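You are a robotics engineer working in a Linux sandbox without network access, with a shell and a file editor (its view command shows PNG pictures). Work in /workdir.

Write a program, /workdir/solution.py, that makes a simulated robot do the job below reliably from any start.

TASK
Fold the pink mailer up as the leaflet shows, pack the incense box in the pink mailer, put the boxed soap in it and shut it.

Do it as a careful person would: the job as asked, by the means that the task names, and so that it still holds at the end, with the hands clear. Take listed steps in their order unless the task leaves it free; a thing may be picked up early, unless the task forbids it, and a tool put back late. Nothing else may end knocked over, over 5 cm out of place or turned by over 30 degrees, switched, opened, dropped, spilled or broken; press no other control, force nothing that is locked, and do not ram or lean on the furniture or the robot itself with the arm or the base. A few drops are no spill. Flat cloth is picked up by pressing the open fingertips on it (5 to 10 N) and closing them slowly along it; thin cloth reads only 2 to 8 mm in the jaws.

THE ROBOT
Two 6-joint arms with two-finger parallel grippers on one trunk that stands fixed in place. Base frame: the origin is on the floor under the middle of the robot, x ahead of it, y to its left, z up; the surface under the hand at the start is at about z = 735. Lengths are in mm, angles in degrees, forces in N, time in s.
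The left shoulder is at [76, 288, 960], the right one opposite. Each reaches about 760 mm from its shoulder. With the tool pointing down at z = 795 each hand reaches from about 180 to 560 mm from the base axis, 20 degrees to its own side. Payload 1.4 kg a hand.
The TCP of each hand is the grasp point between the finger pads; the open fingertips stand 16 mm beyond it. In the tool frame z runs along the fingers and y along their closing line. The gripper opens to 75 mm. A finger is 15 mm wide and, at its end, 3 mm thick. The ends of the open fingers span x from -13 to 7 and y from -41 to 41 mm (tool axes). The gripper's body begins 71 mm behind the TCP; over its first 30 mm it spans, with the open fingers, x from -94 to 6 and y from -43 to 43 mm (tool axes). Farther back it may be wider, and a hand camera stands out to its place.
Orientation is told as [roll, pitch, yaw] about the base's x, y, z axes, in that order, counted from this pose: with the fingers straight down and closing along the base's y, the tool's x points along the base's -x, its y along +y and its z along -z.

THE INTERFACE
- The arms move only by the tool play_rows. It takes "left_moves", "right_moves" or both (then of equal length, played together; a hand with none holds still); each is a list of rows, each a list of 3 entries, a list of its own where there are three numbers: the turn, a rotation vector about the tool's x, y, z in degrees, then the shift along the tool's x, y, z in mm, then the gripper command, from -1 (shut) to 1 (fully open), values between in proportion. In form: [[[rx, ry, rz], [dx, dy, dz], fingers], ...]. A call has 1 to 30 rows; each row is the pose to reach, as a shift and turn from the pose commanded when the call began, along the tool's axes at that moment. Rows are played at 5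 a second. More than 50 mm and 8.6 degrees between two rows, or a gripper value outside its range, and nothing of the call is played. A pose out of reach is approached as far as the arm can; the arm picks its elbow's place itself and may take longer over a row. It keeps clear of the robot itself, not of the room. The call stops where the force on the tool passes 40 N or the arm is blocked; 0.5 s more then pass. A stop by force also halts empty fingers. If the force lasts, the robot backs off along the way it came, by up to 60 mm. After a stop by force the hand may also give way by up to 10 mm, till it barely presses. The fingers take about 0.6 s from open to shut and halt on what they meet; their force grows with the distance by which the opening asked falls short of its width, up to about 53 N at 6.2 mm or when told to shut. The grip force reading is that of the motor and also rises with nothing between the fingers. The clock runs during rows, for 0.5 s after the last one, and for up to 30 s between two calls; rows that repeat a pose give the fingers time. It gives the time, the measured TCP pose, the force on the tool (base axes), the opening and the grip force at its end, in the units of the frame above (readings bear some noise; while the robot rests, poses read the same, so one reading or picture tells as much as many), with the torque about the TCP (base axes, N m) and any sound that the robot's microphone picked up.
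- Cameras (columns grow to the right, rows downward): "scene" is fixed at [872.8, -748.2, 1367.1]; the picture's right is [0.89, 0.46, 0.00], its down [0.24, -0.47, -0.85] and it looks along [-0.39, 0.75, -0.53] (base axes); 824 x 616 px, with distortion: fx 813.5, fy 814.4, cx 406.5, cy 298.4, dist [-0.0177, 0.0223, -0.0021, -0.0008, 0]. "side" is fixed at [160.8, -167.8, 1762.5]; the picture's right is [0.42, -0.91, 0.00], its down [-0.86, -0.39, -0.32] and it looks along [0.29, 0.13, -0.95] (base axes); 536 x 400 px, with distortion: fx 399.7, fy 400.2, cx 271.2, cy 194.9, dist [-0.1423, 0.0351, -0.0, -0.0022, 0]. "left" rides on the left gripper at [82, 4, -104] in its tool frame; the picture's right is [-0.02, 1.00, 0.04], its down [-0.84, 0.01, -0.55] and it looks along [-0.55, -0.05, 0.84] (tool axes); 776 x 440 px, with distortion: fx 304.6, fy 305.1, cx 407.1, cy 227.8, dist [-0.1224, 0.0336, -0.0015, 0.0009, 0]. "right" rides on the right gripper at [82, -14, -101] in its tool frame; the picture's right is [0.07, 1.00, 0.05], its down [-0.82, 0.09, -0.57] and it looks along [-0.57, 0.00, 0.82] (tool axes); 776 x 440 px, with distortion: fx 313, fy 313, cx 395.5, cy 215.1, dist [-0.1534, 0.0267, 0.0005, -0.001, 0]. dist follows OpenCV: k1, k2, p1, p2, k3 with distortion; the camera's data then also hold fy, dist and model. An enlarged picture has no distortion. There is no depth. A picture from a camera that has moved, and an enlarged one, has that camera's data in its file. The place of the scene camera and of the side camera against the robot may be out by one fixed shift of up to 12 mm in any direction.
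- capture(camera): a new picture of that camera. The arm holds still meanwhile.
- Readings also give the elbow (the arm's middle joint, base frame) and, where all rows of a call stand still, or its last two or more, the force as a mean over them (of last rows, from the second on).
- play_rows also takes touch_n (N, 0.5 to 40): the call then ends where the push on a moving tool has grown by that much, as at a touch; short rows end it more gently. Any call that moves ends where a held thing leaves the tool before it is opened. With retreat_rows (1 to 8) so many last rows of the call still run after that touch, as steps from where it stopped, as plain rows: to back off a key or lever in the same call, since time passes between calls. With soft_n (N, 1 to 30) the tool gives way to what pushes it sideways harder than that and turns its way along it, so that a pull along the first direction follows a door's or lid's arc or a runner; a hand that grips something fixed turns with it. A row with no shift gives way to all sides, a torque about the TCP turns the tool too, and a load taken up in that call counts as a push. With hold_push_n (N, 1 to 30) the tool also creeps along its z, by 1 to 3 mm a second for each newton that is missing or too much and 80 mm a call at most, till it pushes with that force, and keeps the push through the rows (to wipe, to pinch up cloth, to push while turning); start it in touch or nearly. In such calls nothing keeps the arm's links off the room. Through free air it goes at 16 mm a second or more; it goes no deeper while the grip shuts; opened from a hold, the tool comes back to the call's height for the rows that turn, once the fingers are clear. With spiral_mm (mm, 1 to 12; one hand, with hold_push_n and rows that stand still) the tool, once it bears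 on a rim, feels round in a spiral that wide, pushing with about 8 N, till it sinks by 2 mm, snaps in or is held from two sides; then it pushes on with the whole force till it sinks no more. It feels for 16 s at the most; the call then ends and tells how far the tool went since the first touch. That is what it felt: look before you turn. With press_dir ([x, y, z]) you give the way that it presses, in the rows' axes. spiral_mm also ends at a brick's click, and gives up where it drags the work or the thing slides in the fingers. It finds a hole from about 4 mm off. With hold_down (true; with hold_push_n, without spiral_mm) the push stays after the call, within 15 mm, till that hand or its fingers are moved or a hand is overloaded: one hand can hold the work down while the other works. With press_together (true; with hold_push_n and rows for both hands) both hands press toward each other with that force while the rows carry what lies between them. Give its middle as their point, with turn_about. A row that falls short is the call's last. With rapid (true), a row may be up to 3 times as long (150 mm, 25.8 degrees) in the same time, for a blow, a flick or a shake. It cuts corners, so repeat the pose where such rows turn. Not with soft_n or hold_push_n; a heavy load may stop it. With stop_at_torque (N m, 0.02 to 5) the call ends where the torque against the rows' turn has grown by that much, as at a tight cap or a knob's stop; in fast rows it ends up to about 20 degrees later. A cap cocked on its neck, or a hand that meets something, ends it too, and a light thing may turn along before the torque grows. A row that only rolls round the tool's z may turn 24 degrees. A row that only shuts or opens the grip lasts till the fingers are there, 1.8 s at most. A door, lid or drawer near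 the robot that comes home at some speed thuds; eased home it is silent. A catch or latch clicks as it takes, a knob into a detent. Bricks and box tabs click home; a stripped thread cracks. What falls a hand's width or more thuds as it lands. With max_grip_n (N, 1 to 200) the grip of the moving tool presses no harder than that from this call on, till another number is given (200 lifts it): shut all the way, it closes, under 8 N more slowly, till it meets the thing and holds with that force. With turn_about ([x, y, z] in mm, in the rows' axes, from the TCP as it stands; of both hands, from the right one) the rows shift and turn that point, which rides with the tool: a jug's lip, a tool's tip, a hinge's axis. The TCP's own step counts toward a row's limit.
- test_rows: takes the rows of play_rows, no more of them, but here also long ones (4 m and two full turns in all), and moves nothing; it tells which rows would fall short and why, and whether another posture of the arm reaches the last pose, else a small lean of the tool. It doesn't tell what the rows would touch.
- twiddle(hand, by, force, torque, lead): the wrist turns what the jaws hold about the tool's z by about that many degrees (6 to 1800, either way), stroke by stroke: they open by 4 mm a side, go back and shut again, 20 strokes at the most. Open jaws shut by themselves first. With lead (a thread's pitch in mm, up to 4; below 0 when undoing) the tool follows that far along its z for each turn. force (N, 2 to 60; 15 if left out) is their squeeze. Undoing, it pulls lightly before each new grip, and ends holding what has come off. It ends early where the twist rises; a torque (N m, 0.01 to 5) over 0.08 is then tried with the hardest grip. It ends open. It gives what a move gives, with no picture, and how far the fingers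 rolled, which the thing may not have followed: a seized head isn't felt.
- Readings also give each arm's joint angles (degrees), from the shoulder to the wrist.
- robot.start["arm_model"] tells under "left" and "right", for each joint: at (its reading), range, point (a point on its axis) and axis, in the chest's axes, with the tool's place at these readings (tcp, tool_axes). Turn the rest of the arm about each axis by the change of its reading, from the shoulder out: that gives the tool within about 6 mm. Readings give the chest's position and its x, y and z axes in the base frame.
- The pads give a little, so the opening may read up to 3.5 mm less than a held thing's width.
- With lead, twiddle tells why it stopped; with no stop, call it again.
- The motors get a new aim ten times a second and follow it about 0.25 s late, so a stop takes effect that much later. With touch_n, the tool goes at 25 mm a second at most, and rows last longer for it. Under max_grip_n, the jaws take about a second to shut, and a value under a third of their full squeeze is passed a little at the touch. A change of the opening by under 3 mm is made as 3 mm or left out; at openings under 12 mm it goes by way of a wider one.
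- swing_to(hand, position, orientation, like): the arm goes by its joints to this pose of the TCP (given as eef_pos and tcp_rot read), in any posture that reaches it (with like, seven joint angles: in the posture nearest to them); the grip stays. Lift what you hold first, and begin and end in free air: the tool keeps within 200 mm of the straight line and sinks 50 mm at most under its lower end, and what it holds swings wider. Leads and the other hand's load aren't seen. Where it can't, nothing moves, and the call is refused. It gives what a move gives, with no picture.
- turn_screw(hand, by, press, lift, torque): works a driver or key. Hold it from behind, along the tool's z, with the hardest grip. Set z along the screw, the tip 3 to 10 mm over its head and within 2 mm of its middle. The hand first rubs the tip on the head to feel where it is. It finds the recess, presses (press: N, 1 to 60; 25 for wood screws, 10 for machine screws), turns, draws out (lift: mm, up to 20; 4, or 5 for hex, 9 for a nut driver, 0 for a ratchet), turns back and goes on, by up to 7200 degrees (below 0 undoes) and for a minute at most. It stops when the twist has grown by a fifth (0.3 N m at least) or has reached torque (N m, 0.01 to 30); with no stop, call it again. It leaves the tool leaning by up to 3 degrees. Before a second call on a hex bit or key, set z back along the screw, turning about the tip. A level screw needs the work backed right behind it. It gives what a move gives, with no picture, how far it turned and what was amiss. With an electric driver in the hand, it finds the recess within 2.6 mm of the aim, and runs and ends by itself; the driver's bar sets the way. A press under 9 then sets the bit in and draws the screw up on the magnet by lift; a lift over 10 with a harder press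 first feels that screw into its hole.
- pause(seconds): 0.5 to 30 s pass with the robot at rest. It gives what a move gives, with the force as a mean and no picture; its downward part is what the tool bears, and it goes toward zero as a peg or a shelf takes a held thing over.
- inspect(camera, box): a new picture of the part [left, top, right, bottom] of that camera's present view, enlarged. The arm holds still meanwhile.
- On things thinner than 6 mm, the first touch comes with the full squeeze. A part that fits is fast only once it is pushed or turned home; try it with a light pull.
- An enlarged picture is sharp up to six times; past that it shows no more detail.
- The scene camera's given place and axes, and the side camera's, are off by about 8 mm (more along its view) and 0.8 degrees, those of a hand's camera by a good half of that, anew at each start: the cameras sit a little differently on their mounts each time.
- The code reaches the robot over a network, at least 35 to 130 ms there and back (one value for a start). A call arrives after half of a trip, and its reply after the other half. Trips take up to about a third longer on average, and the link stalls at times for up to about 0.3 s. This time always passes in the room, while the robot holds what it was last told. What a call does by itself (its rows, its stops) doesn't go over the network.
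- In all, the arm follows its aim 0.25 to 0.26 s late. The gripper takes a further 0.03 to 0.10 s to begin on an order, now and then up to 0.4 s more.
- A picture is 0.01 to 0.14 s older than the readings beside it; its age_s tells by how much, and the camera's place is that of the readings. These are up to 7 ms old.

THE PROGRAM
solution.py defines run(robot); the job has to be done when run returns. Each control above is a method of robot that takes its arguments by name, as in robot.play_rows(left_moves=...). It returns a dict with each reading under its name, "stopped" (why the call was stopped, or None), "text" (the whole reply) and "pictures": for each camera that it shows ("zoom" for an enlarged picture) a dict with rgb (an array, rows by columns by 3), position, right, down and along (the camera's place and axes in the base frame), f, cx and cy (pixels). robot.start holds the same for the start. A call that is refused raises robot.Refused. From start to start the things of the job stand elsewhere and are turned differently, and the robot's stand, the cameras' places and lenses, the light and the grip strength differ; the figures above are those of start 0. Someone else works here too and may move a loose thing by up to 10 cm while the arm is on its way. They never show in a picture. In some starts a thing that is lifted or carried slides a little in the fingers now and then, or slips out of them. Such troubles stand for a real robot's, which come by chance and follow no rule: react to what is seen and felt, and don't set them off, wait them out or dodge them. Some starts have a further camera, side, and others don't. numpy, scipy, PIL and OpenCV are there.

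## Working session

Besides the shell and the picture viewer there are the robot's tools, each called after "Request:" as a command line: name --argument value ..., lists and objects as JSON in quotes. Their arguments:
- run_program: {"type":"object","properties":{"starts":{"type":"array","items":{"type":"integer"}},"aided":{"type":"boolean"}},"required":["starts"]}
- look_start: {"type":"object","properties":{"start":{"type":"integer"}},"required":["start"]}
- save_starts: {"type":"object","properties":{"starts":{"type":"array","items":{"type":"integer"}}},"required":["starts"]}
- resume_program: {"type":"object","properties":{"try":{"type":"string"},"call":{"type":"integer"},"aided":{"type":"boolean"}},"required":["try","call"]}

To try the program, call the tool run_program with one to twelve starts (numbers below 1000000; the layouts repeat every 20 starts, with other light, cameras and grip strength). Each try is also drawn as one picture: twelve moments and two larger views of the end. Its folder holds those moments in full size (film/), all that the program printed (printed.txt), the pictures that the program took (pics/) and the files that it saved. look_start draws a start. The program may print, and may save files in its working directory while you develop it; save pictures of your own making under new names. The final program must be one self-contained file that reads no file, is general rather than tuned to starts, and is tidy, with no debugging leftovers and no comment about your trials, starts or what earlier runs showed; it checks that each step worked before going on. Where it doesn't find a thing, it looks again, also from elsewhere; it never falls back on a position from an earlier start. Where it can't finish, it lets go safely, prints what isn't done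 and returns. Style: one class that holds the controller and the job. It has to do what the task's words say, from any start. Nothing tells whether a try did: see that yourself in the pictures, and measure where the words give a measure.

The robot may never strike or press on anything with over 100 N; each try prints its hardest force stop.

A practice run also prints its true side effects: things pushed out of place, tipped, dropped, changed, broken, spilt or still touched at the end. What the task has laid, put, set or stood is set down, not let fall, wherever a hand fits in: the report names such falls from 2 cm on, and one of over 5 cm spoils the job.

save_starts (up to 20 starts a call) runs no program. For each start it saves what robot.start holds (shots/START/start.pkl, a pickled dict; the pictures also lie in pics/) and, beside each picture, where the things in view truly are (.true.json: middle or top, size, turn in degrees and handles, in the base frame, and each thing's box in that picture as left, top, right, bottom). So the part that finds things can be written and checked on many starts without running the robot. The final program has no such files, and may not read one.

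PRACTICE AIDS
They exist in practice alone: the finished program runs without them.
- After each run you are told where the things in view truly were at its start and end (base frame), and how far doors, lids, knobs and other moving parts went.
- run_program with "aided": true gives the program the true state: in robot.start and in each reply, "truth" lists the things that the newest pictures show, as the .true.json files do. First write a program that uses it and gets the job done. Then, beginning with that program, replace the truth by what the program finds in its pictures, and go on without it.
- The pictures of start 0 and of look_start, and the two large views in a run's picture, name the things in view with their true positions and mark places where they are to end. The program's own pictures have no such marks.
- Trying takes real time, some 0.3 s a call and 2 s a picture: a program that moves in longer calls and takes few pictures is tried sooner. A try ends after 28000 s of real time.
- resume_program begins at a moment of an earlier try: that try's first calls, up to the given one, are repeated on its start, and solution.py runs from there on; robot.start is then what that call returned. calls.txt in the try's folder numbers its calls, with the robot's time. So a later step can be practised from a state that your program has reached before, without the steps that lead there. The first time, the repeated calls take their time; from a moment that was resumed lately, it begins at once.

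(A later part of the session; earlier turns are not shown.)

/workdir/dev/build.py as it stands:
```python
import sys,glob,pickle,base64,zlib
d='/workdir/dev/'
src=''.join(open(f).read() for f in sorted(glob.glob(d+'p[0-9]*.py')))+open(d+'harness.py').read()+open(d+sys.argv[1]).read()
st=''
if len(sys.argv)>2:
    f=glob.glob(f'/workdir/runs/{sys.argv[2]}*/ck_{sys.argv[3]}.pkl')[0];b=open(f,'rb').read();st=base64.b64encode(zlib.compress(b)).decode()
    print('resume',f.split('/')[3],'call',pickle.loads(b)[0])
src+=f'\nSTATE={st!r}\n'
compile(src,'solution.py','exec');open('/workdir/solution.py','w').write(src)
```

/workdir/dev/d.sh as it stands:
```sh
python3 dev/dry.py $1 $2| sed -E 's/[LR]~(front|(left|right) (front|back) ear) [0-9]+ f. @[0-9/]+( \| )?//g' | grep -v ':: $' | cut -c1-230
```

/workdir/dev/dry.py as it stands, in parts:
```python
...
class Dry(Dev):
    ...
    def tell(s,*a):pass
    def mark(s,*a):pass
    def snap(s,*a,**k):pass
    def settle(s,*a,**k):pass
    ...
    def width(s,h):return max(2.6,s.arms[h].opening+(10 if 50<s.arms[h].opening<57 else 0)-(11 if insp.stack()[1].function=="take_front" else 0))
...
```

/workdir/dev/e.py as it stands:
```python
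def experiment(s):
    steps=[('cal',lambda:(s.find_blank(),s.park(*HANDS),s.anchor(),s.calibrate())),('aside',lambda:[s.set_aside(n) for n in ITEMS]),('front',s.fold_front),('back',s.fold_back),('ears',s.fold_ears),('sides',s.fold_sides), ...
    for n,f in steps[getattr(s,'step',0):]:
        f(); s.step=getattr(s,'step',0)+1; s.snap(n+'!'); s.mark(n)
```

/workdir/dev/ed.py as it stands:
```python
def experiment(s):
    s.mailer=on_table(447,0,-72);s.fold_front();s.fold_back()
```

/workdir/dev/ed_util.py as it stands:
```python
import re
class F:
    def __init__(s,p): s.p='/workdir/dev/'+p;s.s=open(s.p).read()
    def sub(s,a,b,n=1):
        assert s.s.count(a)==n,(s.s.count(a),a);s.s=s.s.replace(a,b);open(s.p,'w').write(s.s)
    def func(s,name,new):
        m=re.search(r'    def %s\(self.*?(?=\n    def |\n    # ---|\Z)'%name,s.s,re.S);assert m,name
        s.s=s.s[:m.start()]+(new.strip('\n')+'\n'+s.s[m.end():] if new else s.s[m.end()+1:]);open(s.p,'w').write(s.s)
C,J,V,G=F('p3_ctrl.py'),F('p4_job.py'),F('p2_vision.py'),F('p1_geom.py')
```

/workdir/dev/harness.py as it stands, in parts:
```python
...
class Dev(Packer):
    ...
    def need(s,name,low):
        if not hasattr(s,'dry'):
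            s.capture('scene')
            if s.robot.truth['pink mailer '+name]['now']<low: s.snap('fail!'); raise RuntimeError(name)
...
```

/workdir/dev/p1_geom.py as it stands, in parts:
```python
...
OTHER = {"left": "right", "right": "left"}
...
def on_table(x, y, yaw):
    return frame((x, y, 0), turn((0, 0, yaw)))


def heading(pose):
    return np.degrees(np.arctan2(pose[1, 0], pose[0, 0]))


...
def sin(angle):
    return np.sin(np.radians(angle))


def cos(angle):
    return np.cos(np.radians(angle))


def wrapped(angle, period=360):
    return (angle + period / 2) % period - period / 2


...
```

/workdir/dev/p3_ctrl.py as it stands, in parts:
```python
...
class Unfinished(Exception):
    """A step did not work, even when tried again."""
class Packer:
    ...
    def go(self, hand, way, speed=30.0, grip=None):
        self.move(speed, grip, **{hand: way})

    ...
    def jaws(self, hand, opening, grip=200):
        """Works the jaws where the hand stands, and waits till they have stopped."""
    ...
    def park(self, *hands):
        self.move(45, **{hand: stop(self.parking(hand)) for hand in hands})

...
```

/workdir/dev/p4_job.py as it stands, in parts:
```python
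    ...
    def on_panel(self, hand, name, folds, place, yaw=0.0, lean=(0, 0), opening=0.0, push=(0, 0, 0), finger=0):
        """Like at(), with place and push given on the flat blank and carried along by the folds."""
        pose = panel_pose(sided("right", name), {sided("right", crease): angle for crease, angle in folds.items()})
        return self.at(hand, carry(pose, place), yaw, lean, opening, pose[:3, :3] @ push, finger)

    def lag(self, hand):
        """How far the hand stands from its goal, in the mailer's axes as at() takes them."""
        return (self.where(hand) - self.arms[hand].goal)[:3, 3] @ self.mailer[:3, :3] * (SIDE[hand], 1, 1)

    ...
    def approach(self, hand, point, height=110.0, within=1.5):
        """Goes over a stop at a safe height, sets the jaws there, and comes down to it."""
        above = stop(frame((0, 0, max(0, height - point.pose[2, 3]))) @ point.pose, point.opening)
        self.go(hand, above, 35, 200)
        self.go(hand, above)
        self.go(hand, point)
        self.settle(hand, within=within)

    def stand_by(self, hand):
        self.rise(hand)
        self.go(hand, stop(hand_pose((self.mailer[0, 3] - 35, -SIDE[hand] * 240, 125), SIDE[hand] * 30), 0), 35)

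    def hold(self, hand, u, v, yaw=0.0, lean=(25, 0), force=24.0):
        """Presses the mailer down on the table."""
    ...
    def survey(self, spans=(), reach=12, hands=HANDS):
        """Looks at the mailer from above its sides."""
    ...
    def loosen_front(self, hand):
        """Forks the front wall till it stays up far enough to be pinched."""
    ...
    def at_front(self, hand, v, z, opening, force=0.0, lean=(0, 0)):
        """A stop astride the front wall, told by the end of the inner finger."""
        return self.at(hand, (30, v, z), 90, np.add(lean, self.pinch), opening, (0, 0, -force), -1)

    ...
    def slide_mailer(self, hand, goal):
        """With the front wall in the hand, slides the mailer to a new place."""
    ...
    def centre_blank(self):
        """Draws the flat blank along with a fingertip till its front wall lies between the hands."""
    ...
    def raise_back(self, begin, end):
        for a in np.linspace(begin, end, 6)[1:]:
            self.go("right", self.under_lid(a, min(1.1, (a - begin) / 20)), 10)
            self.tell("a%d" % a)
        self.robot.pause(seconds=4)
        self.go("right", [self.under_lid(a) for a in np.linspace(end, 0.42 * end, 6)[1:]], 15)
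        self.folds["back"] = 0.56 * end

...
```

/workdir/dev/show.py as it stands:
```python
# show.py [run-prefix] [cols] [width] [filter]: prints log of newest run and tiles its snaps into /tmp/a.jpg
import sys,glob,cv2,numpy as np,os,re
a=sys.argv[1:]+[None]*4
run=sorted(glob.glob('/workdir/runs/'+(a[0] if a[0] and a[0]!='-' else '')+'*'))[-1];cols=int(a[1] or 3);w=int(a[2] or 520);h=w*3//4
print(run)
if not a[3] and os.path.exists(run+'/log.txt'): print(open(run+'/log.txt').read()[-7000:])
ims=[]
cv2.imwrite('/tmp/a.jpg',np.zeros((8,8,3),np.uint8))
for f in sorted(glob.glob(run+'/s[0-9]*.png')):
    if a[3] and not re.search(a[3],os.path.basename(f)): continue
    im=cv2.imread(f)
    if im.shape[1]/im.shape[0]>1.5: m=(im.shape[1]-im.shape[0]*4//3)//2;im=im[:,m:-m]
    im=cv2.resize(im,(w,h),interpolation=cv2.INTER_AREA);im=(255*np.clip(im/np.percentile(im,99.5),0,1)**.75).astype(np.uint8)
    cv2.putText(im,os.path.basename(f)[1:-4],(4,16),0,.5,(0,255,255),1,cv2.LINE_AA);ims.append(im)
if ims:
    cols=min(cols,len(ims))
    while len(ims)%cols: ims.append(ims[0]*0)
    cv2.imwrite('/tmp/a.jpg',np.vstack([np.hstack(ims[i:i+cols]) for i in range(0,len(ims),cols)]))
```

Request:
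run_program --starts '[1,13,18,14]' --aided true

```text
start 1: the program ran to its end; ended at 388 s after 272 calls; force stops 0; side effects: mailer is still touched; picture: runs/064_start1/film.png
truly, at the start (base frame, mm): pink mailer middle [478.0, -154.0, 730.0], turned 17.0 degrees; incense box middle [417.0, 238.0, 738.0], turned -85.0 degrees; pink mailer inside top [477.0, -150.0, 732.0], turned 17.0 degrees; boxed soap middle [437.0, -365.0, 739.0], turned -70.0 degrees; pink mailer left lid wing middle [325.0, -12.0, 730.0], turned to 0.0 degrees (shut 90.0, open 0.0); pink mailer tuck flap middle [402.0, 100.0, 730.0], turned to -0.0 degrees (shut 90.0, open 0.0); pink mailer lid middle [426.0, 18.0, 730.0], turned to -0.0 degrees (shut 90.0, open 0.0); pink mailer left back ear middle [341.0, -102.0, 730.0], turned to 0.0 degrees (shut 90.0, open 0.0); pink mailer left inner wall middle [292.0, -210.0, 730.0], turned to 0.0 degrees (shut 90.0, open 0.0); pink mailer left wall top middle [325.0, -200.0, 730.0], turned to 0.0 degrees (shut 90.0, open 0.0); pink mailer left outer wall middle [359.0, -190.0, 730.0], turned to -0.0 degrees (shut 90.0, open 0.0); pink mailer left front ear middle [393.0, -273.0, 730.0], turned to -0.0 degrees (shut 90.0, open 0.0); pink mailer back wall middle [452.0, -67.0, 730.0], turned to -0.0 degrees (shut 90.0, open 0.0); pink mailer right lid wing middle [527.0, 49.0, 730.0], turned to 0.0 degrees (shut 90.0, open 0.0); pink mailer front wall middle [504.0, -240.0, 730.0], turned to 0.0 degrees (shut 90.0, open 0.0); pink mailer right back ear middle [564.0, -35.0, 730.0], turned to 0.0 degrees (shut 90.0, open 0.0)
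truly, at the end (base frame, mm): pink mailer middle [356.0, -2.0, 730.0], turned -88.0 degrees; incense box middle [392.0, 427.0, 738.0], turned -60.0 degrees; pink mailer inside top [360.0, -1.0, 732.0], turned -88.0 degrees; boxed soap middle [391.0, -428.0, 739.0], turned 0.0 degrees; pink mailer front wall middle [288.0, -4.0, 761.0], turned to 74.0 degrees (shut 90.0, open 0.0); pink mailer left outer wall middle [351.0, 123.0, 731.0], turned to 0.0 degrees (shut 90.0, open 0.0); pink mailer back wall middle [446.0, 2.0, 730.0], turned to -0.0 degrees (shut 90.0, open 0.0); pink mailer left front ear middle [284.0, 112.0, 759.0], turned to -1.0 degrees (shut 90.0, open 0.0); pink mailer left back ear middle [440.0, 118.0, 731.0], turned to 0.2 degrees (shut 90.0, open 0.0); pink mailer right lid wing middle [540.0, -100.0, 731.0], turned to 0.2 degrees (shut 90.0, open 0.0); pink mailer left wall top middle [350.0, 158.0, 731.0], turned to -0.0 degrees (shut 90.0, open 0.0); pink mailer tuck flap middle [620.0, 9.0, 731.0], turned to 0.1 degrees (shut 90.0, open 0.0); pink mailer lid middle [535.0, 5.0, 731.0], turned to 0.2 degrees (shut 90.0, open 0.0); pink mailer left inner wall middle [348.0, 192.0, 731.0], turned to -0.0 degrees (shut 90.0, open 0.0); pink mailer right outer wall middle [361.0, -127.0, 731.0], turned to 0.4 degrees (shut 90.0, open 0.0); pink mailer right front ear middle [293.0, -120.0, 760.0], turned to -0.0 degrees (shut 90.0, open 0.0)
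truly, parts that move: pink mailer left lid wing turns from 90 (shut) to 0 (open) degrees: 0 at the start, 0 to 0.1 on the way, 0.1 at the end; pink mailer tuck flap turns from 90 (shut) to 0 (open) degrees: -0 at the start, -0 to 0.1 on the way, 0.1 at the end; pink mailer lid turns from 90 (shut) to 0 (open) degrees: -0 at the start, -0 to 1.3 on the way, 0.2 at the end; pink mailer left back ear turns from 90 (shut) to 0 (open) degrees: 0 at the start, 0 to 0.2 on the way, 0.2 at the end; pink mailer left inner wall turns from 90 (shut) to 0 (open) degrees: 0 at the start, 0 to 0 on the way, -0 at the end; pink mailer left wall top turns from 90 (shut) to 0 (open) degrees: 0 at the start, 0 to 0 on the way, -0 at the end; pink mailer left outer wall turns from 90 (shut) to 0 (open) degrees: -0 at the start, -0 to 1.2 on the way, 0 at the end; pink mailer left front ear turns from 90 (shut) to 0 (open) degrees: -0 at the start, -1 to -0 on the way, -1 at the end

start 13: the program ran to its end; ended at 325 s after 234 calls; force stops 0; side effects: mailer is still touched; picture: runs/064_start13/film.png
truly, at the start (base frame, mm): pink mailer middle [342.0, -26.0, 727.0], turned -52.0 degrees; incense box middle [353.0, 299.0, 734.0], turned -86.0 degrees; pink mailer inside top [345.0, -23.0, 728.0], turned -52.0 degrees; boxed soap middle [364.0, -317.0, 735.0], turned -99.0 degrees; pink mailer left back ear middle [340.0, 121.0, 727.0], turned to 0.0 degrees (shut 90.0, open 0.0); pink mailer left outer wall middle [264.0, 73.0, 727.0], turned to -0.0 degrees (shut 90.0, open 0.0); pink mailer left wall top middle [243.0, 100.0, 727.0], turned to 0.0 degrees (shut 90.0, open 0.0); pink mailer left inner wall middle [222.0, 127.0, 727.0],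 turned to 0.0 degrees (shut 90.0, open 0.0); pink mailer left lid wing middle [418.0, 168.0, 727.0], turned to 0.0 degrees (shut 90.0, open 0.0); pink mailer back wall middle [413.0, 30.0, 727.0], turned to -0.0 degrees (shut 90.0, open 0.0); pink mailer front wall middle [271.0, -82.0, 727.0], turned to 0.0 degrees (shut 90.0, open 0.0); pink mailer right front ear middle [343.0, -172.0, 727.0], turned to -0.0 degrees (shut 90.0, open 0.0); pink mailer left front ear middle [200.0, 10.0, 727.0], turned to -0.0 degrees (shut 90.0, open 0.0); pink mailer right outer wall middle [419.0, -124.0, 727.0], turned to -0.0 degrees (shut 90.0, open 0.0); pink mailer lid middle [483.0, 85.0, 727.0], turned to -0.0 degrees (shut 90.0, open 0.0); pink mailer right wall top middle [440.0, -151.0, 727.0], turned to 0.0 degrees (shut 90.0, open 0.0)
truly, at the end (base frame, mm): pink mailer middle [365.0, -12.0, 727.0], turned -90.0 degrees; incense box middle [395.0, 422.0, 734.0], turned -60.0 degrees; pink mailer inside top [369.0, -12.0, 728.0], turned -90.0 degrees; boxed soap middle [389.0, -433.0, 735.0], turned -120.0 degrees; pink mailer front wall middle [294.0, -11.0, 756.0], turned to 69.0 degrees (shut 90.0, open 0.0); pink mailer left outer wall middle [365.0, 113.0, 727.0], turned to 0.0 degrees (shut 90.0, open 0.0); pink mailer left front ear middle [295.0, 105.0, 755.0], turned to -1.2 degrees (shut 90.0, open 0.0); pink mailer back wall middle [455.0, -12.0, 727.0], turned to 0.5 degrees (shut 90.0, open 0.0); pink mailer right lid wing middle [544.0, -118.0, 728.0], turned to 0.4 degrees (shut 90.0, open 0.0); pink mailer left wall top middle [366.0, 148.0, 727.0], turned to -0.0 degrees (shut 90.0, open 0.0); pink mailer left back ear middle [455.0, 104.0, 727.0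], turned to 0.3 degrees (shut 90.0, open 0.0); pink mailer tuck flap middle [629.0, -14.0, 728.0], turned to 0.3 degrees (shut 90.0, open 0.0); pink mailer lid middle [544.0, -13.0, 728.0], turned to -0.6 degrees (shut 90.0, open 0.0); pink mailer left inner wall middle [366.0, 182.0, 727.0], turned to -0.0 degrees (shut 90.0, open 0.0); pink mailer right outer wall middle [364.0, -137.0, 727.0], turned to 0.2 degrees (shut 90.0, open 0.0); pink mailer right front ear middle [294.0, -128.0, 755.0], turned to -0.0 degrees (shut 90.0, open 0.0)
truly, parts that move: pink mailer left back ear turns from 90 (shut) to 0 (open) degrees: 0 at the start, 0 to 0.3 on the way, 0.3 at the end; pink mailer left outer wall turns from 90 (shut) to 0 (open) degrees: -0 at the start, -0 to 1.6 on the way, 0 at the end; pink mailer left wall top turns from 90 (shut) to 0 (open) degrees: 0 at the start, 0 to 0 on the way, -0 at the end; pink mailer left inner wall turns from 90 (shut) to 0 (open) degrees: 0 at the start, 0 to 0 on the way, -0 at the end; pink mailer left lid wing turns from 90 (shut) to 0 (open) degrees: 0 at the start, 0 to 0.1 on the way, 0.1 at the end; pink mailer back wall turns from 90 (shut) to 0 (open) degrees: -0 at the start, -0 to 15.6 on the way, 0.5 at the end; pink mailer front wall turns from 90 (shut) to 0 (open) degrees: 0 at the start, 0 to 120.3 on the way, 69 at the end; pink mailer right front ear turns from 90 (shut) to 0 (open) degrees: -0 at the start, -0 to -0 on the way, -0 at the end

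start 18: the program ran to its end; ended at 365 s after 264 calls; force stops 0; side effects: mailer is still touched; picture: runs/064_start18/film.png
truly, at the start (base frame, mm): pink mailer middle [413.0, 149.0, 738.0], turned -179.0 degrees; incense box middle [391.0, 364.0, 745.0], turned -91.0 degrees; pink mailer inside top [413.0, 145.0, 739.0], turned -179.0 degrees; boxed soap middle [388.0, -256.0, 746.0], turned -45.0 degrees; pink mailer right lid wing middle [310.0, -33.0, 738.0], turned to 0.0 degrees (shut 90.0, open 0.0); pink mailer right back ear middle [298.0, 58.0, 738.0], turned to 0.0 degrees (shut 90.0, open 0.0); pink mailer lid middle [416.0, -31.0, 738.0], turned to -0.0 degrees (shut 90.0, open 0.0); pink mailer tuck flap middle [417.0, -116.0, 738.0], turned to -0.0 degrees (shut 90.0, open 0.0); pink mailer back wall middle [414.0, 58.0, 738.0], turned to -0.0 degrees (shut 90.0, open 0.0); pink mailer right wall top middle [253.0, 146.0, 738.0], turned to 0.0 degrees (shut 90.0, open 0.0); pink mailer right outer wall middle [288.0, 147.0, 738.0], turned to -0.0 degrees (shut 90.0, open 0.0); pink mailer right inner wall middle [219.0, 146.0, 738.0], turned to 0.0 degrees (shut 90.0, open 0.0); pink mailer right front ear middle [296.0, 236.0, 738.0], turned to -0.0 degrees (shut 90.0, open 0.0); pink mailer front wall middle [412.0, 239.0, 738.0], turned to 0.0 degrees (shut 90.0, open 0.0); pink mailer left lid wing middle [521.0, -30.0, 738.0], turned to 0.0 degrees (shut 90.0, open 0.0); pink mailer left back ear middle [530.0, 61.0, 738.0], turned to 0.0 degrees (shut 90.0, open 0.0)
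truly, at the end (base frame, mm): pink mailer middle [375.0, -9.0, 738.0], turned -89.0 degrees; incense box middle [395.0, 424.0, 745.0], turned -60.0 degrees; pink mailer inside top [379.0, -9.0, 739.0], turned -89.0 degrees; boxed soap middle [396.0, -429.0, 746.0], turned 0.0 degrees; pink mailer left outer wall middle [372.0, 116.0, 738.0], turned to 0.0 degrees (shut 90.0, open 0.0); pink mailer front wall middle [303.0, -10.0, 766.0], turned to 65.3 degrees (shut 90.0, open 0.0); pink mailer left front ear middle [301.0, 106.0, 765.0], turned to 0.0 degrees (shut 90.0, open 0.0); pink mailer left wall top middle [371.0, 151.0, 738.0], turned to 0.0 degrees (shut 90.0, open 0.0); pink mailer back wall middle [466.0, -6.0, 738.0], turned to -0.0 degrees (shut 90.0, open 0.0); pink mailer right lid wing middle [558.0, -110.0, 738.0], turned to 1.0 degrees (shut 90.0, open 0.0); pink mailer left back ear middle [461.0, 110.0, 738.0], turned to 0.2 degrees (shut 90.0, open 0.0); pink mailer lid middle [554.0, -4.0, 738.0], turned to 0.1 degrees (shut 90.0, open 0.0); pink mailer left inner wall middle [370.0, 185.0, 738.0], turned to 0.0 degrees (shut 90.0, open 0.0); pink mailer tuck flap middle [640.0, -2.0, 739.0], turned to 1.3 degrees (shut 90.0, open 0.0); pink mailer right back ear middle [467.0, -123.0, 738.0], turned to 1.1 degrees (shut 90.0, open 0.0); pink mailer right front ear middle [306.0, -127.0, 765.0], turned to -1.2 degrees (shut 90.0, open 0.0)
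truly, parts that move: pink mailer right lid wing turns from 90 (shut) to 0 (open) degrees: 0 at the start, 0 to 1.1 on the way, 1 at the end; pink mailer right back ear turns from 90 (shut) to 0 (open) degrees: 0 at the start, 0 to 1.3 on the way, 1.1 at the end; pink mailer lid turns from 90 (shut) to 0 (open) degrees: -0 at the start, -0 to 3.2 on the way, 0.1 at the end; pink mailer tuck flap turns from 90 (shut) to 0 (open) degrees: -0 at the start, -0.2 to 5.8 on the way, 1.3 at the end; pink mailer back wall turns from 90 (shut) to 0 (open) degrees: -0 at the start, -1.1 to 10.1 on the way, -0 at the end; pink mailer right wall top turns from 90 (shut) to 0 (open) degrees: 0 at the start, 0 to 0 on the way, 0 at the end; pink mailer right outer wall turns from 90 (shut) to 0 (open) degrees: -0 at the start, -0.2 to 1.6 on the way, -0.2 at the end; pink mailer right inner wall turns from 90 (shut) to 0 (open) degrees: 0 at the start, 0 to 0 on the way, 0 at the end
EXC

start 14: the program ran to its end; ended at 358 s after 270 calls; force stops 1, the hardest at 40 N; side effects: mailer is still touched; picture: runs/064_start14/film.png
truly, at the start (base frame, mm): pink mailer middle [419.0, -46.0, 745.0], turned -113.0 degrees; incense box middle [421.0, 310.0, 753.0], turned -90.0 degrees; pink mailer inside top [422.0, -47.0, 747.0], turned -113.0 degrees; boxed soap middle [439.0, -341.0, 754.0], turned -99.0 degrees; pink mailer left front ear middle [383.0, 96.0, 745.0], turned to -0.0 degrees (shut 90.0, open 0.0); pink mailer front wall middle [336.0, -10.0, 745.0], turned to 0.0 degrees (shut 90.0, open 0.0); pink mailer left outer wall middle [468.0, 69.0, 745.0], turned to -0.0 degrees (shut 90.0, open 0.0); pink mailer left wall top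 middle [482.0, 101.0, 745.0], turned to 0.0 degrees (shut 90.0, open 0.0); pink mailer left inner wall middle [496.0, 133.0, 745.0], turned to 0.0 degrees (shut 90.0, open 0.0); pink mailer right front ear middle [291.0, -117.0, 745.0], turned to -0.0 degrees (shut 90.0, open 0.0); pink mailer left back ear middle [547.0, 26.0, 745.0], turned to 0.0 degrees (shut 90.0, open 0.0); pink mailer back wall middle [502.0, -82.0, 745.0], turned to -0.0 degrees (shut 90.0, open 0.0); pink mailer right outer wall middle [369.0, -160.0, 745.0], turned to -0.0 degrees (shut 90.0, open 0.0); pressing board middle [466.0, 69.0, 638.0], turned -89.0 degrees; pink mailer right wall top middle [355.0, -192.0, 745.0], turned to 0.0 degrees (shut 90.0, open 0.0); pink mailer right back ear middle [454.0, -188.0, 745.0], turned to 0.0 degrees (shut 90.0, open 0.0)
truly, at the end (base frame, mm): pink mailer middle [364.0, 12.0, 745.0], turned -88.0 degrees; incense box middle [394.0, 426.0, 753.0], turned -60.0 degrees; pink mailer inside top [368.0, 12.0, 747.0], turned -88.0 degrees; boxed soap middle [393.0, -425.0, 754.0], turned -121.0 degrees; pink mailer front wall middle [294.0, 10.0, 775.0], turned to 70.5 degrees (shut 90.0, open 0.0); pink mailer left outer wall middle [360.0, 137.0, 745.0], turned to 0.0 degrees (shut 90.0, open 0.0); pink mailer left front ear middle [291.0, 126.0, 774.0], turned to -0.1 degrees (shut 90.0, open 0.0); pink mailer back wall middle [454.0, 15.0, 745.0], turned to -0.0 degrees (shut 90.0, open 0.0); pink mailer right lid wing middle [547.0, -88.0, 745.0], turned to 0.7 degrees (shut 90.0, open 0.0); pink mailer left wall top middle [359.0, 172.0, 745.0], turned to -0.0 degrees (shut 90.0, open 0.0); pink mailer left back ear middle [449.0, 131.0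, 745.0], turned to 0.0 degrees (shut 90.0, open 0.0); pink mailer tuck flap middle [628.0, 20.0, 745.0], turned to 0.1 degrees (shut 90.0, open 0.0); pink mailer lid middle [543.0, 17.0, 745.0], turned to -0.0 degrees (shut 90.0, open 0.0); pink mailer left inner wall middle [358.0, 206.0, 745.0], turned to -0.0 degrees (shut 90.0, open 0.0); pink mailer right outer wall middle [367.0, -113.0, 745.0], turned to 0.6 degrees (shut 90.0, open 0.0); pink mailer right front ear middle [297.0, -106.0, 773.0], turned to -1.3 degrees (shut 90.0, open 0.0)
truly, parts that move: pink mailer left front ear turns from 90 (shut) to 0 (open) degrees: -0 at the start, -0.1 to -0 on the way, -0.1 at the end; pink mailer front wall turns from 90 (shut) to 0 (open) degrees: 0 at the start, 0 to 124.6 on the way, 70.5 at the end; pink mailer left outer wall turns from 90 (shut) to 0 (open) degrees: -0 at the start, -0 to 0.3 on the way, 0 at the end; pink mailer left wall top turns from 90 (shut) to 0 (open) degrees: 0 at the start, -0.1 to 0 on the way, -0 at the end; pink mailer left inner wall turns from 90 (shut) to 0 (open) degrees: 0 at the start, 0 to 0 on the way, -0 at the end; pink mailer right front ear turns from 90 (shut) to 0 (open) degrees: -0 at the start, -1.3 to -0 on the way, -1.3 at the end; pink mailer left back ear turns from 90 (shut) to 0 (open) degrees: 0 at the start, 0 to 0 on the way, 0 at the end; pink mailer back wall turns from 90 (shut) to 0 (open) degrees: -0 at the start, -0 to 13.9 on the way, -0 at the end
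```

```bash
cd /workdir; for n in 1 13 18 14; do echo "#### $n"; grep -c dragged runs/064_start$n/log.txt; sed -n '/^pinched/,$p' runs/064_start$n/log.txt | grep -v "^closing\|^a[356]" | cut -c1-165; done; python3 dev/show.py 064_start14 3 520 'tipped|under|held' >/dev/null
```

```text
#### 1
3
pinched [342, 75, 732] y10 t2 F:87 B:2 | L -32.7,-58.2,8.1 e -2.7,1.8,0.1 F -0,-0,-0 w2.5 g23
reseated [357, 2, 730] y-89 t0 F:83 B:-0 | L -34.0,-59.1,5.5 e -4.0,0.4,0.5 F -0,-0,11 w7.9 g2
creased [377, -3, 742] y-89 t12 F:120 B:12 Lo:1 | L -28.9,-32.1,29.4 e 1.1,21.2,24.4 F -0,-1,19 w7.4 g20
look20 x 356(+1) y -5(-2) yaw -90(+0) front 72(-2)
front! [358, -6, 730] y-90 t0 F:74 Lfe:-1 | L -164.3,-43.5,171.4 e 0.7,0.6,1.4 F -1,-0,-1 w0.0 g45 | R 154.6,-46.9,170.4 e -0.4,0.1,0.4 F 0,1,0 w0.0 g44
== mark front call 231 t 318.2
pinched F:89 | L -28.1,-58.1,9.4 e 1.9,1.9,1.4 F -1,-1,2 w2.5 g22
tipped [358, -4, 791] y-90 t13 F:53 | L -31.1,-61.7,83.3 e -1.1,-2.7,-1.7 F 1,1,-0 w2.4 g23 | R 106.5,240.3,6.2 e 1.5,-0.7,-1.8 F -0,2,-2 w0.0 g44
under [358, -3, 791] y-89 t13 | R 69.4,243.2,4.5 e 7.4,2.2,3.5 F 2,-1,1 w0.0 g44
resting [356, -2, 731] y-88 t0 F:74 | L -29.5,-67.3,83.3 e 0.5,0.7,1.3 F 1,-0,0 w36.5 g0 | R 66.4,257.1,12.7 e 1.5,0.5,1.4 F -0,-0,0 w0.0 g45
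held [356, -2, 730] y-88 t0 | L -43.2,-4.8,2.5 e -3.2,-4.8,2.5 F -0,-2,24 w0.0 g45
a22 | R 58.3,244.0,76.4 e -3.1,0.2,2.7 F -0,1,-0 w0.0 g45
a80 | R 50.9,74.6,198.6 e -0.4,-5.9,1.0 F -0,4,1 w0.0 g45
fail! F:74 Lfe:-1 | R 59.7,234.5,98.9 e 0.7,1.0,4.1 F 0,0,1 w0.0 g45
FAILED back wall
real time 550 calls 272
#### 13
1
pinched [385, 38, 729] y-54 t2 F:87 B:2 | L -31.2,-57.4,8.3 e -1.2,2.6,0.3 F 1,-0,-1 w2.6 g24
reseated [357, -6, 727] y-90 t0 F:82 B:-0 | L -31.7,-60.1,5.9 e -1.7,-0.6,0.9 F 0,1,10 w8.3 g2
creased [375, -11, 743] y-90 t16 F:118 B:16 Lo:1 | L -25.6,-32.7,36.4 e 4.4,20.6,31.4 F -2,-2,19 w6.7 g24
look14 x 354(+1) y -8(-1) yaw -91(+0) front 70(+1)
front! [357, -12, 728] y-91 t1 F:69 B:1 Lfe:-1 | L -164.4,-47.0,172.0 e 3.2,-1.0,2.0 F 0,2,1 w0.0 g43 | R 151.5,-43.3,169.1 e -0.8,-1.2,-0.9 F -0,-2,-1 w0.0 g43
== mark front call 191 t 254.1
pinched [362, -12, 728] y-90 t1 | L -26.5,-55.9,9.3 e 3.5,4.1,1.3 F 0,0,1 w2.6 g24
tipped [357, -9, 789] y-91 t15 F:51 B:3 | L -29.6,-59.9,84.8 e 0.4,-0.9,-0.2 F 2,1,-0 w2.6 g24 | R 105.8,238.9,6.1 e 0.8,-2.1,-1.9 F 0,-2,0 w0.0 g43
under | R 69.6,243.2,3.1 e 7.6,2.2,2.1 F 2,2,2 w0.0 g43
resting [365, -12, 729] y-90 t2 F:69 B:2 | L -28.9,-65.8,84.0 e 1.1,2.2,2.0 F 0,-0,-0 w36.5 g0 | R 65.9,254.5,7.6 e 1.0,-2.0,-3.7 F -1,1,-2 w0.0 g44
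held [365, -12, 727] y-90 t0 B:0 | L -40.8,-1.1,2.9 e -0.8,-1.1,2.9 F -0,-1,22 w0.0 g43
a22 | R 58.2,239.9,74.2 e -3.2,-3.8,0.6 F -0,-1,-0 w0.0 g43
a80 | R 50.4,73.2,196.3 e -0.8,-7.3,-1.3 F -0,3,0 w0.0 g43
fail! F:69 Lfe:-1 | R 58.1,233.4,95.7 e -0.9,-0.1,0.9 F 1,-2,1 w0.0 g43
FAILED back wall
real time 473 calls 234
#### 18
3
pinched [368, -78, 743] y-176 t4 F:85 B:3 | R 30.6,-59.6,12.8 e 0.6,0.4,4.8 F -2,-1,0 w2.5 g18
reseated [359, -4, 738] y-90 t0 F:82 B:-0 | R 32.0,-59.9,5.5 e 2.0,-0.4,0.5 F 1,1,10 w8.6 g2
creased [386, 4, 751] y-93 t10 F:117 B:10 Rbe:1 Ro:1 | R 19.5,-36.0,31.3 e -10.5,17.4,26.3 F -2,-0,17 w7.0 g22
look16 x 352(+1) y 5(+1) yaw -90(+0) front 67(-1)
front! [358, 1, 738] y-90 t0 F:69 Rfe:-1 Rbe:1 | L -155.7,-42.5,171.9 e -0.7,-0.1,1.9 F -0,-0,-1 w0.0 g35 | R 163.4,-42.2,172.4 e -1.6,0.2,2.4 F -1,-0,-1 w0.0 g39
== mark front call 228 t 307.8
pinched [362, -1, 738] y-90 t0 F:89 | L -28.5,-56.5,10.6 e 1.5,3.5,2.6 F 0,-1,0 w2.5 g22
tipped [368, 5, 780] y-90 t10 F:56 B:1 lid:1 Rw:1 | L -33.4,-61.2,83.6 e -3.4,-2.2,-1.4 F 1,2,-0 w2.5 g17 | R 104.2,236.7,14.0 e -0.8,-4.3,6.0 F 0,1,4 w0.0 g39
under | R 86.3,257.7,21.1 e 24.3,16.7,20.1 F 5,0,7 w0.0 g39
resting [375, -9, 738] y-89 t0 F:65 B:-0 lid:0 tuck:1 | L -31.2,-66.8,82.2 e -1.2,1.2,0.2 F -1,-1,0 w35.6 g0 | R 52.7,259.3,32.0 e -12.2,2.8,20.6 F -0,1,2 w0.0 g39
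held | L -40.8,-6.2,0.1 e -0.8,-6.2,0.1 F 0,-0,22 w0.0 g36
a22 | L -40.3,-4.7,0.5 e -0.3,-4.7,0.5 F 1,-2,21 w0.0 g36 | R 54.8,233.9,63.7 e -6.6,-9.8,-10.0 F 0,3,-1 w0.0 g39
  ! 262 play_rows {'right hand out of reach, approached as far as the arm can': 'row 4 (row 4: joint 3 at its end (1 is at the shoulder); short by 1
[('run', 1485), ('experiment', 1492), ('fold_back', 1065), ('raise_back', 1041), ('go', 629), ('move', 592), ('play', 624)] Interrupted()
real time 534 calls 264
#### 14
1
pinched [409, -35, 747] y-114 t2 F:86 B:2 | R 28.0,-57.0,9.4 e -2.0,3.0,1.4 F -0,-1,-0 w2.5 g20
reseated [360, 3, 745] y-91 t0 F:82 B:-0 | R 31.4,-60.6,5.8 e 1.4,-1.1,0.8 F -1,-0,11 w9.4 g2
creased [383, 8, 759] y-90 t14 F:117 B:14 Ro:1 | R 25.0,-29.0,33.5 e -5.0,24.3,28.5 F 2,-1,20 w7.8 g24
look17 x 356(+1) y 5(-3) yaw -90(-0) front 69(-1)
front! [361, 9, 745] y-89 t0 F:71 Rfe:-1 | L -155.8,-45.7,170.6 e -0.4,-1.4,0.6 F 1,-0,0 w0.0 g46 | R 163.7,-49.2,171.5 e -0.9,-2.2,1.5 F -1,-0,0 w0.0 g46
== mark front call 227 t 289.6
pinched [365, 8, 745] y-89 t0 | L -28.7,-56.7,10.7 e 1.3,3.3,2.7 F -0,-0,-1 w2.5 g18
tipped [361, 10, 805] y-90 t13 F:53 | L -32.7,-61.6,83.0 e -2.7,-2.6,-2.0 F 1,2,-1 w2.5 g18 | R 105.8,247.7,7.8 e 0.8,6.7,-0.2 F 0,-0,-0 w0.0 g46
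under [361, 11, 805] y-89 t13 | R 68.6,249.5,8.8 e 6.6,8.5,7.8 F 1,1,2 w0.0 g46
resting [364, 12, 745] y-88 t0 F:70 | L -30.9,-67.9,81.9 e -0.9,0.1,-0.1 F -0,-0,-1 w35.5 g0 | R 66.8,253.6,8.8 e 1.9,-2.9,-2.6 F -0,0,-2 w0.0 g46
held | L -43.3,-4.1,3.1 e -3.3,-4.1,3.1 F -0,-2,21 w0.0 g0
a22 | R 58.6,236.5,77.7 e -2.9,-7.2,4.1 F -0,-5,1 w0.0 g46
a80 | R 50.7,71.5,197.4 e -0.6,-9.0,-0.1 F -0,2,1 w0.0 g46
fail! F:70 Rfe:-1 | R 57.6,231.3,94.0 e -1.4,-2.2,-0.8 F -0,4,-1 w0.0 g46
FAILED back wall
real time 507 calls 270
```

View /tmp/a.jpg

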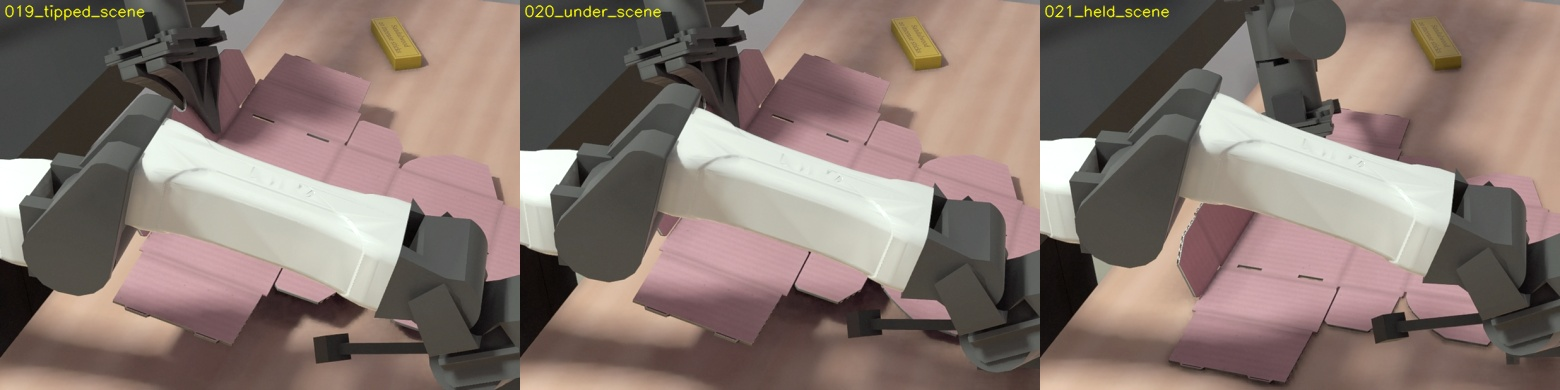

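```bash
cd /workdir; grep -h -E "F:1[1-4][0-9]" runs/0[2-5]*/log.txt | cut -c1-150 | sort | uniq | head -12; grep -l -E "F:13[0-9]" runs/0[2-5]*/log.txt | tail -3; f=$(grep -l -E "F:13[0-9]" runs/0[2-5]*/log.txt | tail -1); grep -n "def fold_front" -A22 $(dirname $f)/solution.py | cut -c1-170; grep -n "def at_front" -A4 $(dirname $f)/solution.py; grep -h "!" runs/064_start14/log.txt | cut -c1-140
```

```text
a127 F:115 | R 60.9,-11.6,37.8 e -1.1,-7.4,1.6 F 1,-5,3 w59.0 g1
a142 F:133 | R 61.0,-0.8,31.5 e -1.0,-4.5,2.6 F -2,-2,3 w59.0 g2
a45 [389, -28, 748] y-104 t2 F:118 Rfe:-2 Ro:2 Rt:1 | R 42.7,-35.5,6.9 e 17.7,18.7,2.9 F -1,4,17 w9.4 g11
a56 [384, -23, 748] y-104 t2 F:131 Ro:1 | R 37.8,-39.1,10.6 e 12.8,14.3,6.6 F 3,1,11 w8.4 g13
runs/031_start14/log.txt
runs/034_start14/log.txt
cal! [419, -46, 745] y-113 t0
aside! | R 358.0,128.9,111.1 e 2.1,0.4,1.1 F -0,-1,-2 w74.8 g0
  ! 158 play_rows {'stopped': 'stopped in row 9 (right hand): the force on the tool passed its limit at 40 N (the readings are from after th
front! [361, 9, 745] y-89 t0 F:71 Rfe:-1 | L -155.8,-45.7,170.6 e -0.4,-1.4,0.6 F 1,-0,0 w0.0 g46 | R 163.7,-49.2,171.5 e -0.9,-2.2,1.5 F -1
fail! F:70 Rfe:-1 | R 57.6,231.3,94.0 e -1.4,-2.2,-0.8 F -0,4,-1 w0.0 g46
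```

```bash
cd /workdir; python3 - <<'E'
exec(open('dev/ed_util.py').read())
J.func('take_front','''
    def take_front(self, hand, lean=(0, 0), height=9):
        """Closes the hand on the front wall, which sets the wall upright; a low wall needs the floor held down."""
        self.pinch = lean
        opening = min(74, 32 + 63 * cos(self.folds["front"]))
        z, force = (4, 17) if self.folds["front"] < 42 else (height + 1, 0)
        self.approach(hand, self.at_front(hand, -52, max(z, 18), opening), 82, 1.0)
        self.go(hand, [self.at_front(hand, -53, z + 3, opening), self.at_front(hand, -53, z, opening, force)], 4)
        for _ in range(10):
            if self.width(hand) < 24:
                break
            point = self.at_front(hand, -54, z, self.width(hand) - 10, force)
            point.opening -= 4
            self.go(hand, point, 2.5, 20)
        self.go(hand, self.at_front(hand, -55, height, 8), 2)
        self.jaws(hand, 0, 20)
        self.tell("pinched")
        if not 1 < self.width(hand) < 5 or abs(self.lag(hand)[2]) > 7:
            raise Unfinished("the front wall could not be pinched")
        self.folds["front"] = 90
''')
J.func('fold_front','''
    def fold_front(self):
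        self.centre_blank()
        hand = "right" if wrapped(heading(self.mailer) + 90) < 0 else "left"
        self.park(OTHER[hand])
        self.loosen_front(hand)
        self.take_front(hand)
        self.slide_mailer(hand, on_table(350, 0, -90))
        self.leave_front(hand, 48)
        self.survey({"front": (30, 80)}, 21)
        self.mark("slid")
        self.crease_front()

    def crease_front(self):
        """Bends the front wall far inwards; the pinch is high, or the fingertip would wedge in the crease."""
        def bent(lean, force):
            return self.at_front("left", -59 + 20 * sin(lean), 2 + 20 * cos(lean), 0, force, (0, lean))

        self.folds["front"] = max(42, self.folds["front"])
        self.take_front("left", (28, 0), 22)
        self.go("left", [bent(lean, 3) for lean in (0, 20, 40, 53)], 4)
        self.tell("creased")
        self.robot.pause(seconds=4)
        self.go("left", [bent(25, 2), bent(0, 0)], 6)
        self.leave_front("left", 76)
        self.survey({"front": (40, 100)}, 21)
''')
J.func('leave_front','''
    def leave_front(self, hand, rest):
        """Lets the front wall spring back to its rest angle and lifts the hand off."""
        opening, z = min(74, 28 + 63 * cos(rest)), self.arms[hand].goal[2, 3] + 1
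        self.go(hand, self.at_front(hand, -49, z, opening), 4, 200)
        self.jaws(hand, opening)
        self.go(hand, self.at_front(hand, -49, 82, opening))
        self.folds["front"] = rest
''')
J.func('under_lid','''
    def under_lid(self, angle, push=0.0, out=0.0):
        """A stop of the right hand under the root of the tuck flap, with the back wall at an angle."""
        depth, gap, yaw, *lean = (np.interp(angle, (9, 30, 60, 90, 140), span) for span in (
            (19, 20, 23, 28, 35), (13, 17, 12, 7, 5), (10, 20, 20, 42, 80), (68, 60, 55, 48, 36), (-5, -8, 1, 11, 14)))
        return self.on_panel("right", "tuck", {"back": angle, "lid": 9 * push}, (77.6 - depth + out, 256, -gap),
                             yaw, lean, 0, (-0.5 * push * (angle < 80), 0, push))
''')
J.func('fold_back','''
    def fold_back(self):
        """The left hand tips the blank up by its front wall, so that the right one gets under the lid."""
        def tipped(share):
            return self.at_front("left", -59, 8 + 63 * share, 0, 0, (14 * share, -6 - 16 * share))

        self.stand_by("right")
        self.take_front("left", (20, 0))
        self.approach("right", self.under_lid(9, out=90), within=1)
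        self.go("left", tipped(1), 5)
        self.snap("tipped")
        self.go("right", self.under_lid(9), 8)
        self.settle("right", within=1.5)
        self.snap("under", ["right"])
        self.go("left", tipped(0), 5)
        self.leave_front("left", 72)
        self.tell("resting")
        self.hold("left", 40, 0, 70, (18, -16), 18)
        self.snap("held")
        self.raise_back(9, 80)
        self.need("back wall", 25)
        self.hold("left", 150, -15, 0, (35, 0))
        self.raise_back(33, 137)
        self.go("right", self.under_lid(57, out=110))
        self.survey({"back": (0, 100), "front": (50, 90), "lid": (-5, 20)}, 21)
''')
E
python3 dev/build.py ed.py 025 over;  sh dev/d.sh 22 6 | grep -v ":: R~tuck . f+ @./.$" | sed 's/<experiment:[0-9]*//' | cut -c1-150 | head -40; python3 dev/build.py e.py
```

```text
resume 025_start14 call 96
fork_front:932<loosen_front:946 :: ik left -5 [ 39.  75.  38.  85.  54. -40.] @0/1
fork_front:935<loosen_front:946 :: ik left -4 [ 39.  75.  39.  85.  54. -40.] @2/5
dry: rows 635 calls 110
```

```bash
cd /workdir; python3 - <<'E'
exec(open('dev/ed_util.py').read())
J.sub("""        self.mark("slid")
        self.crease_front()
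""","")
E
sed -i "s/('front',s.fold_front),/('front',s.fold_front),('crease',s.crease_front),/" dev/e.py; python3 dev/build.py e.py
cat > dev/lg.sh <<'E'
# lg.sh run from to [exclude-regex] [width]
for d in /workdir/runs/$1*; do echo "#### ${d##*/}"; sed -n "/$2/,/${3:-^real time}/p" $d/log.txt | grep -Ev "${4:-^xxx}" | sed -E "s/ w0.0 g[0-9]+//g; s/\{'stopped': 'stopped in //; s/; the commanded pose.*//; s/^([a-z]+! [^|]*).*/\1/" | cut -c1-${5:-150}; done
E
```

```text
(no output)
```

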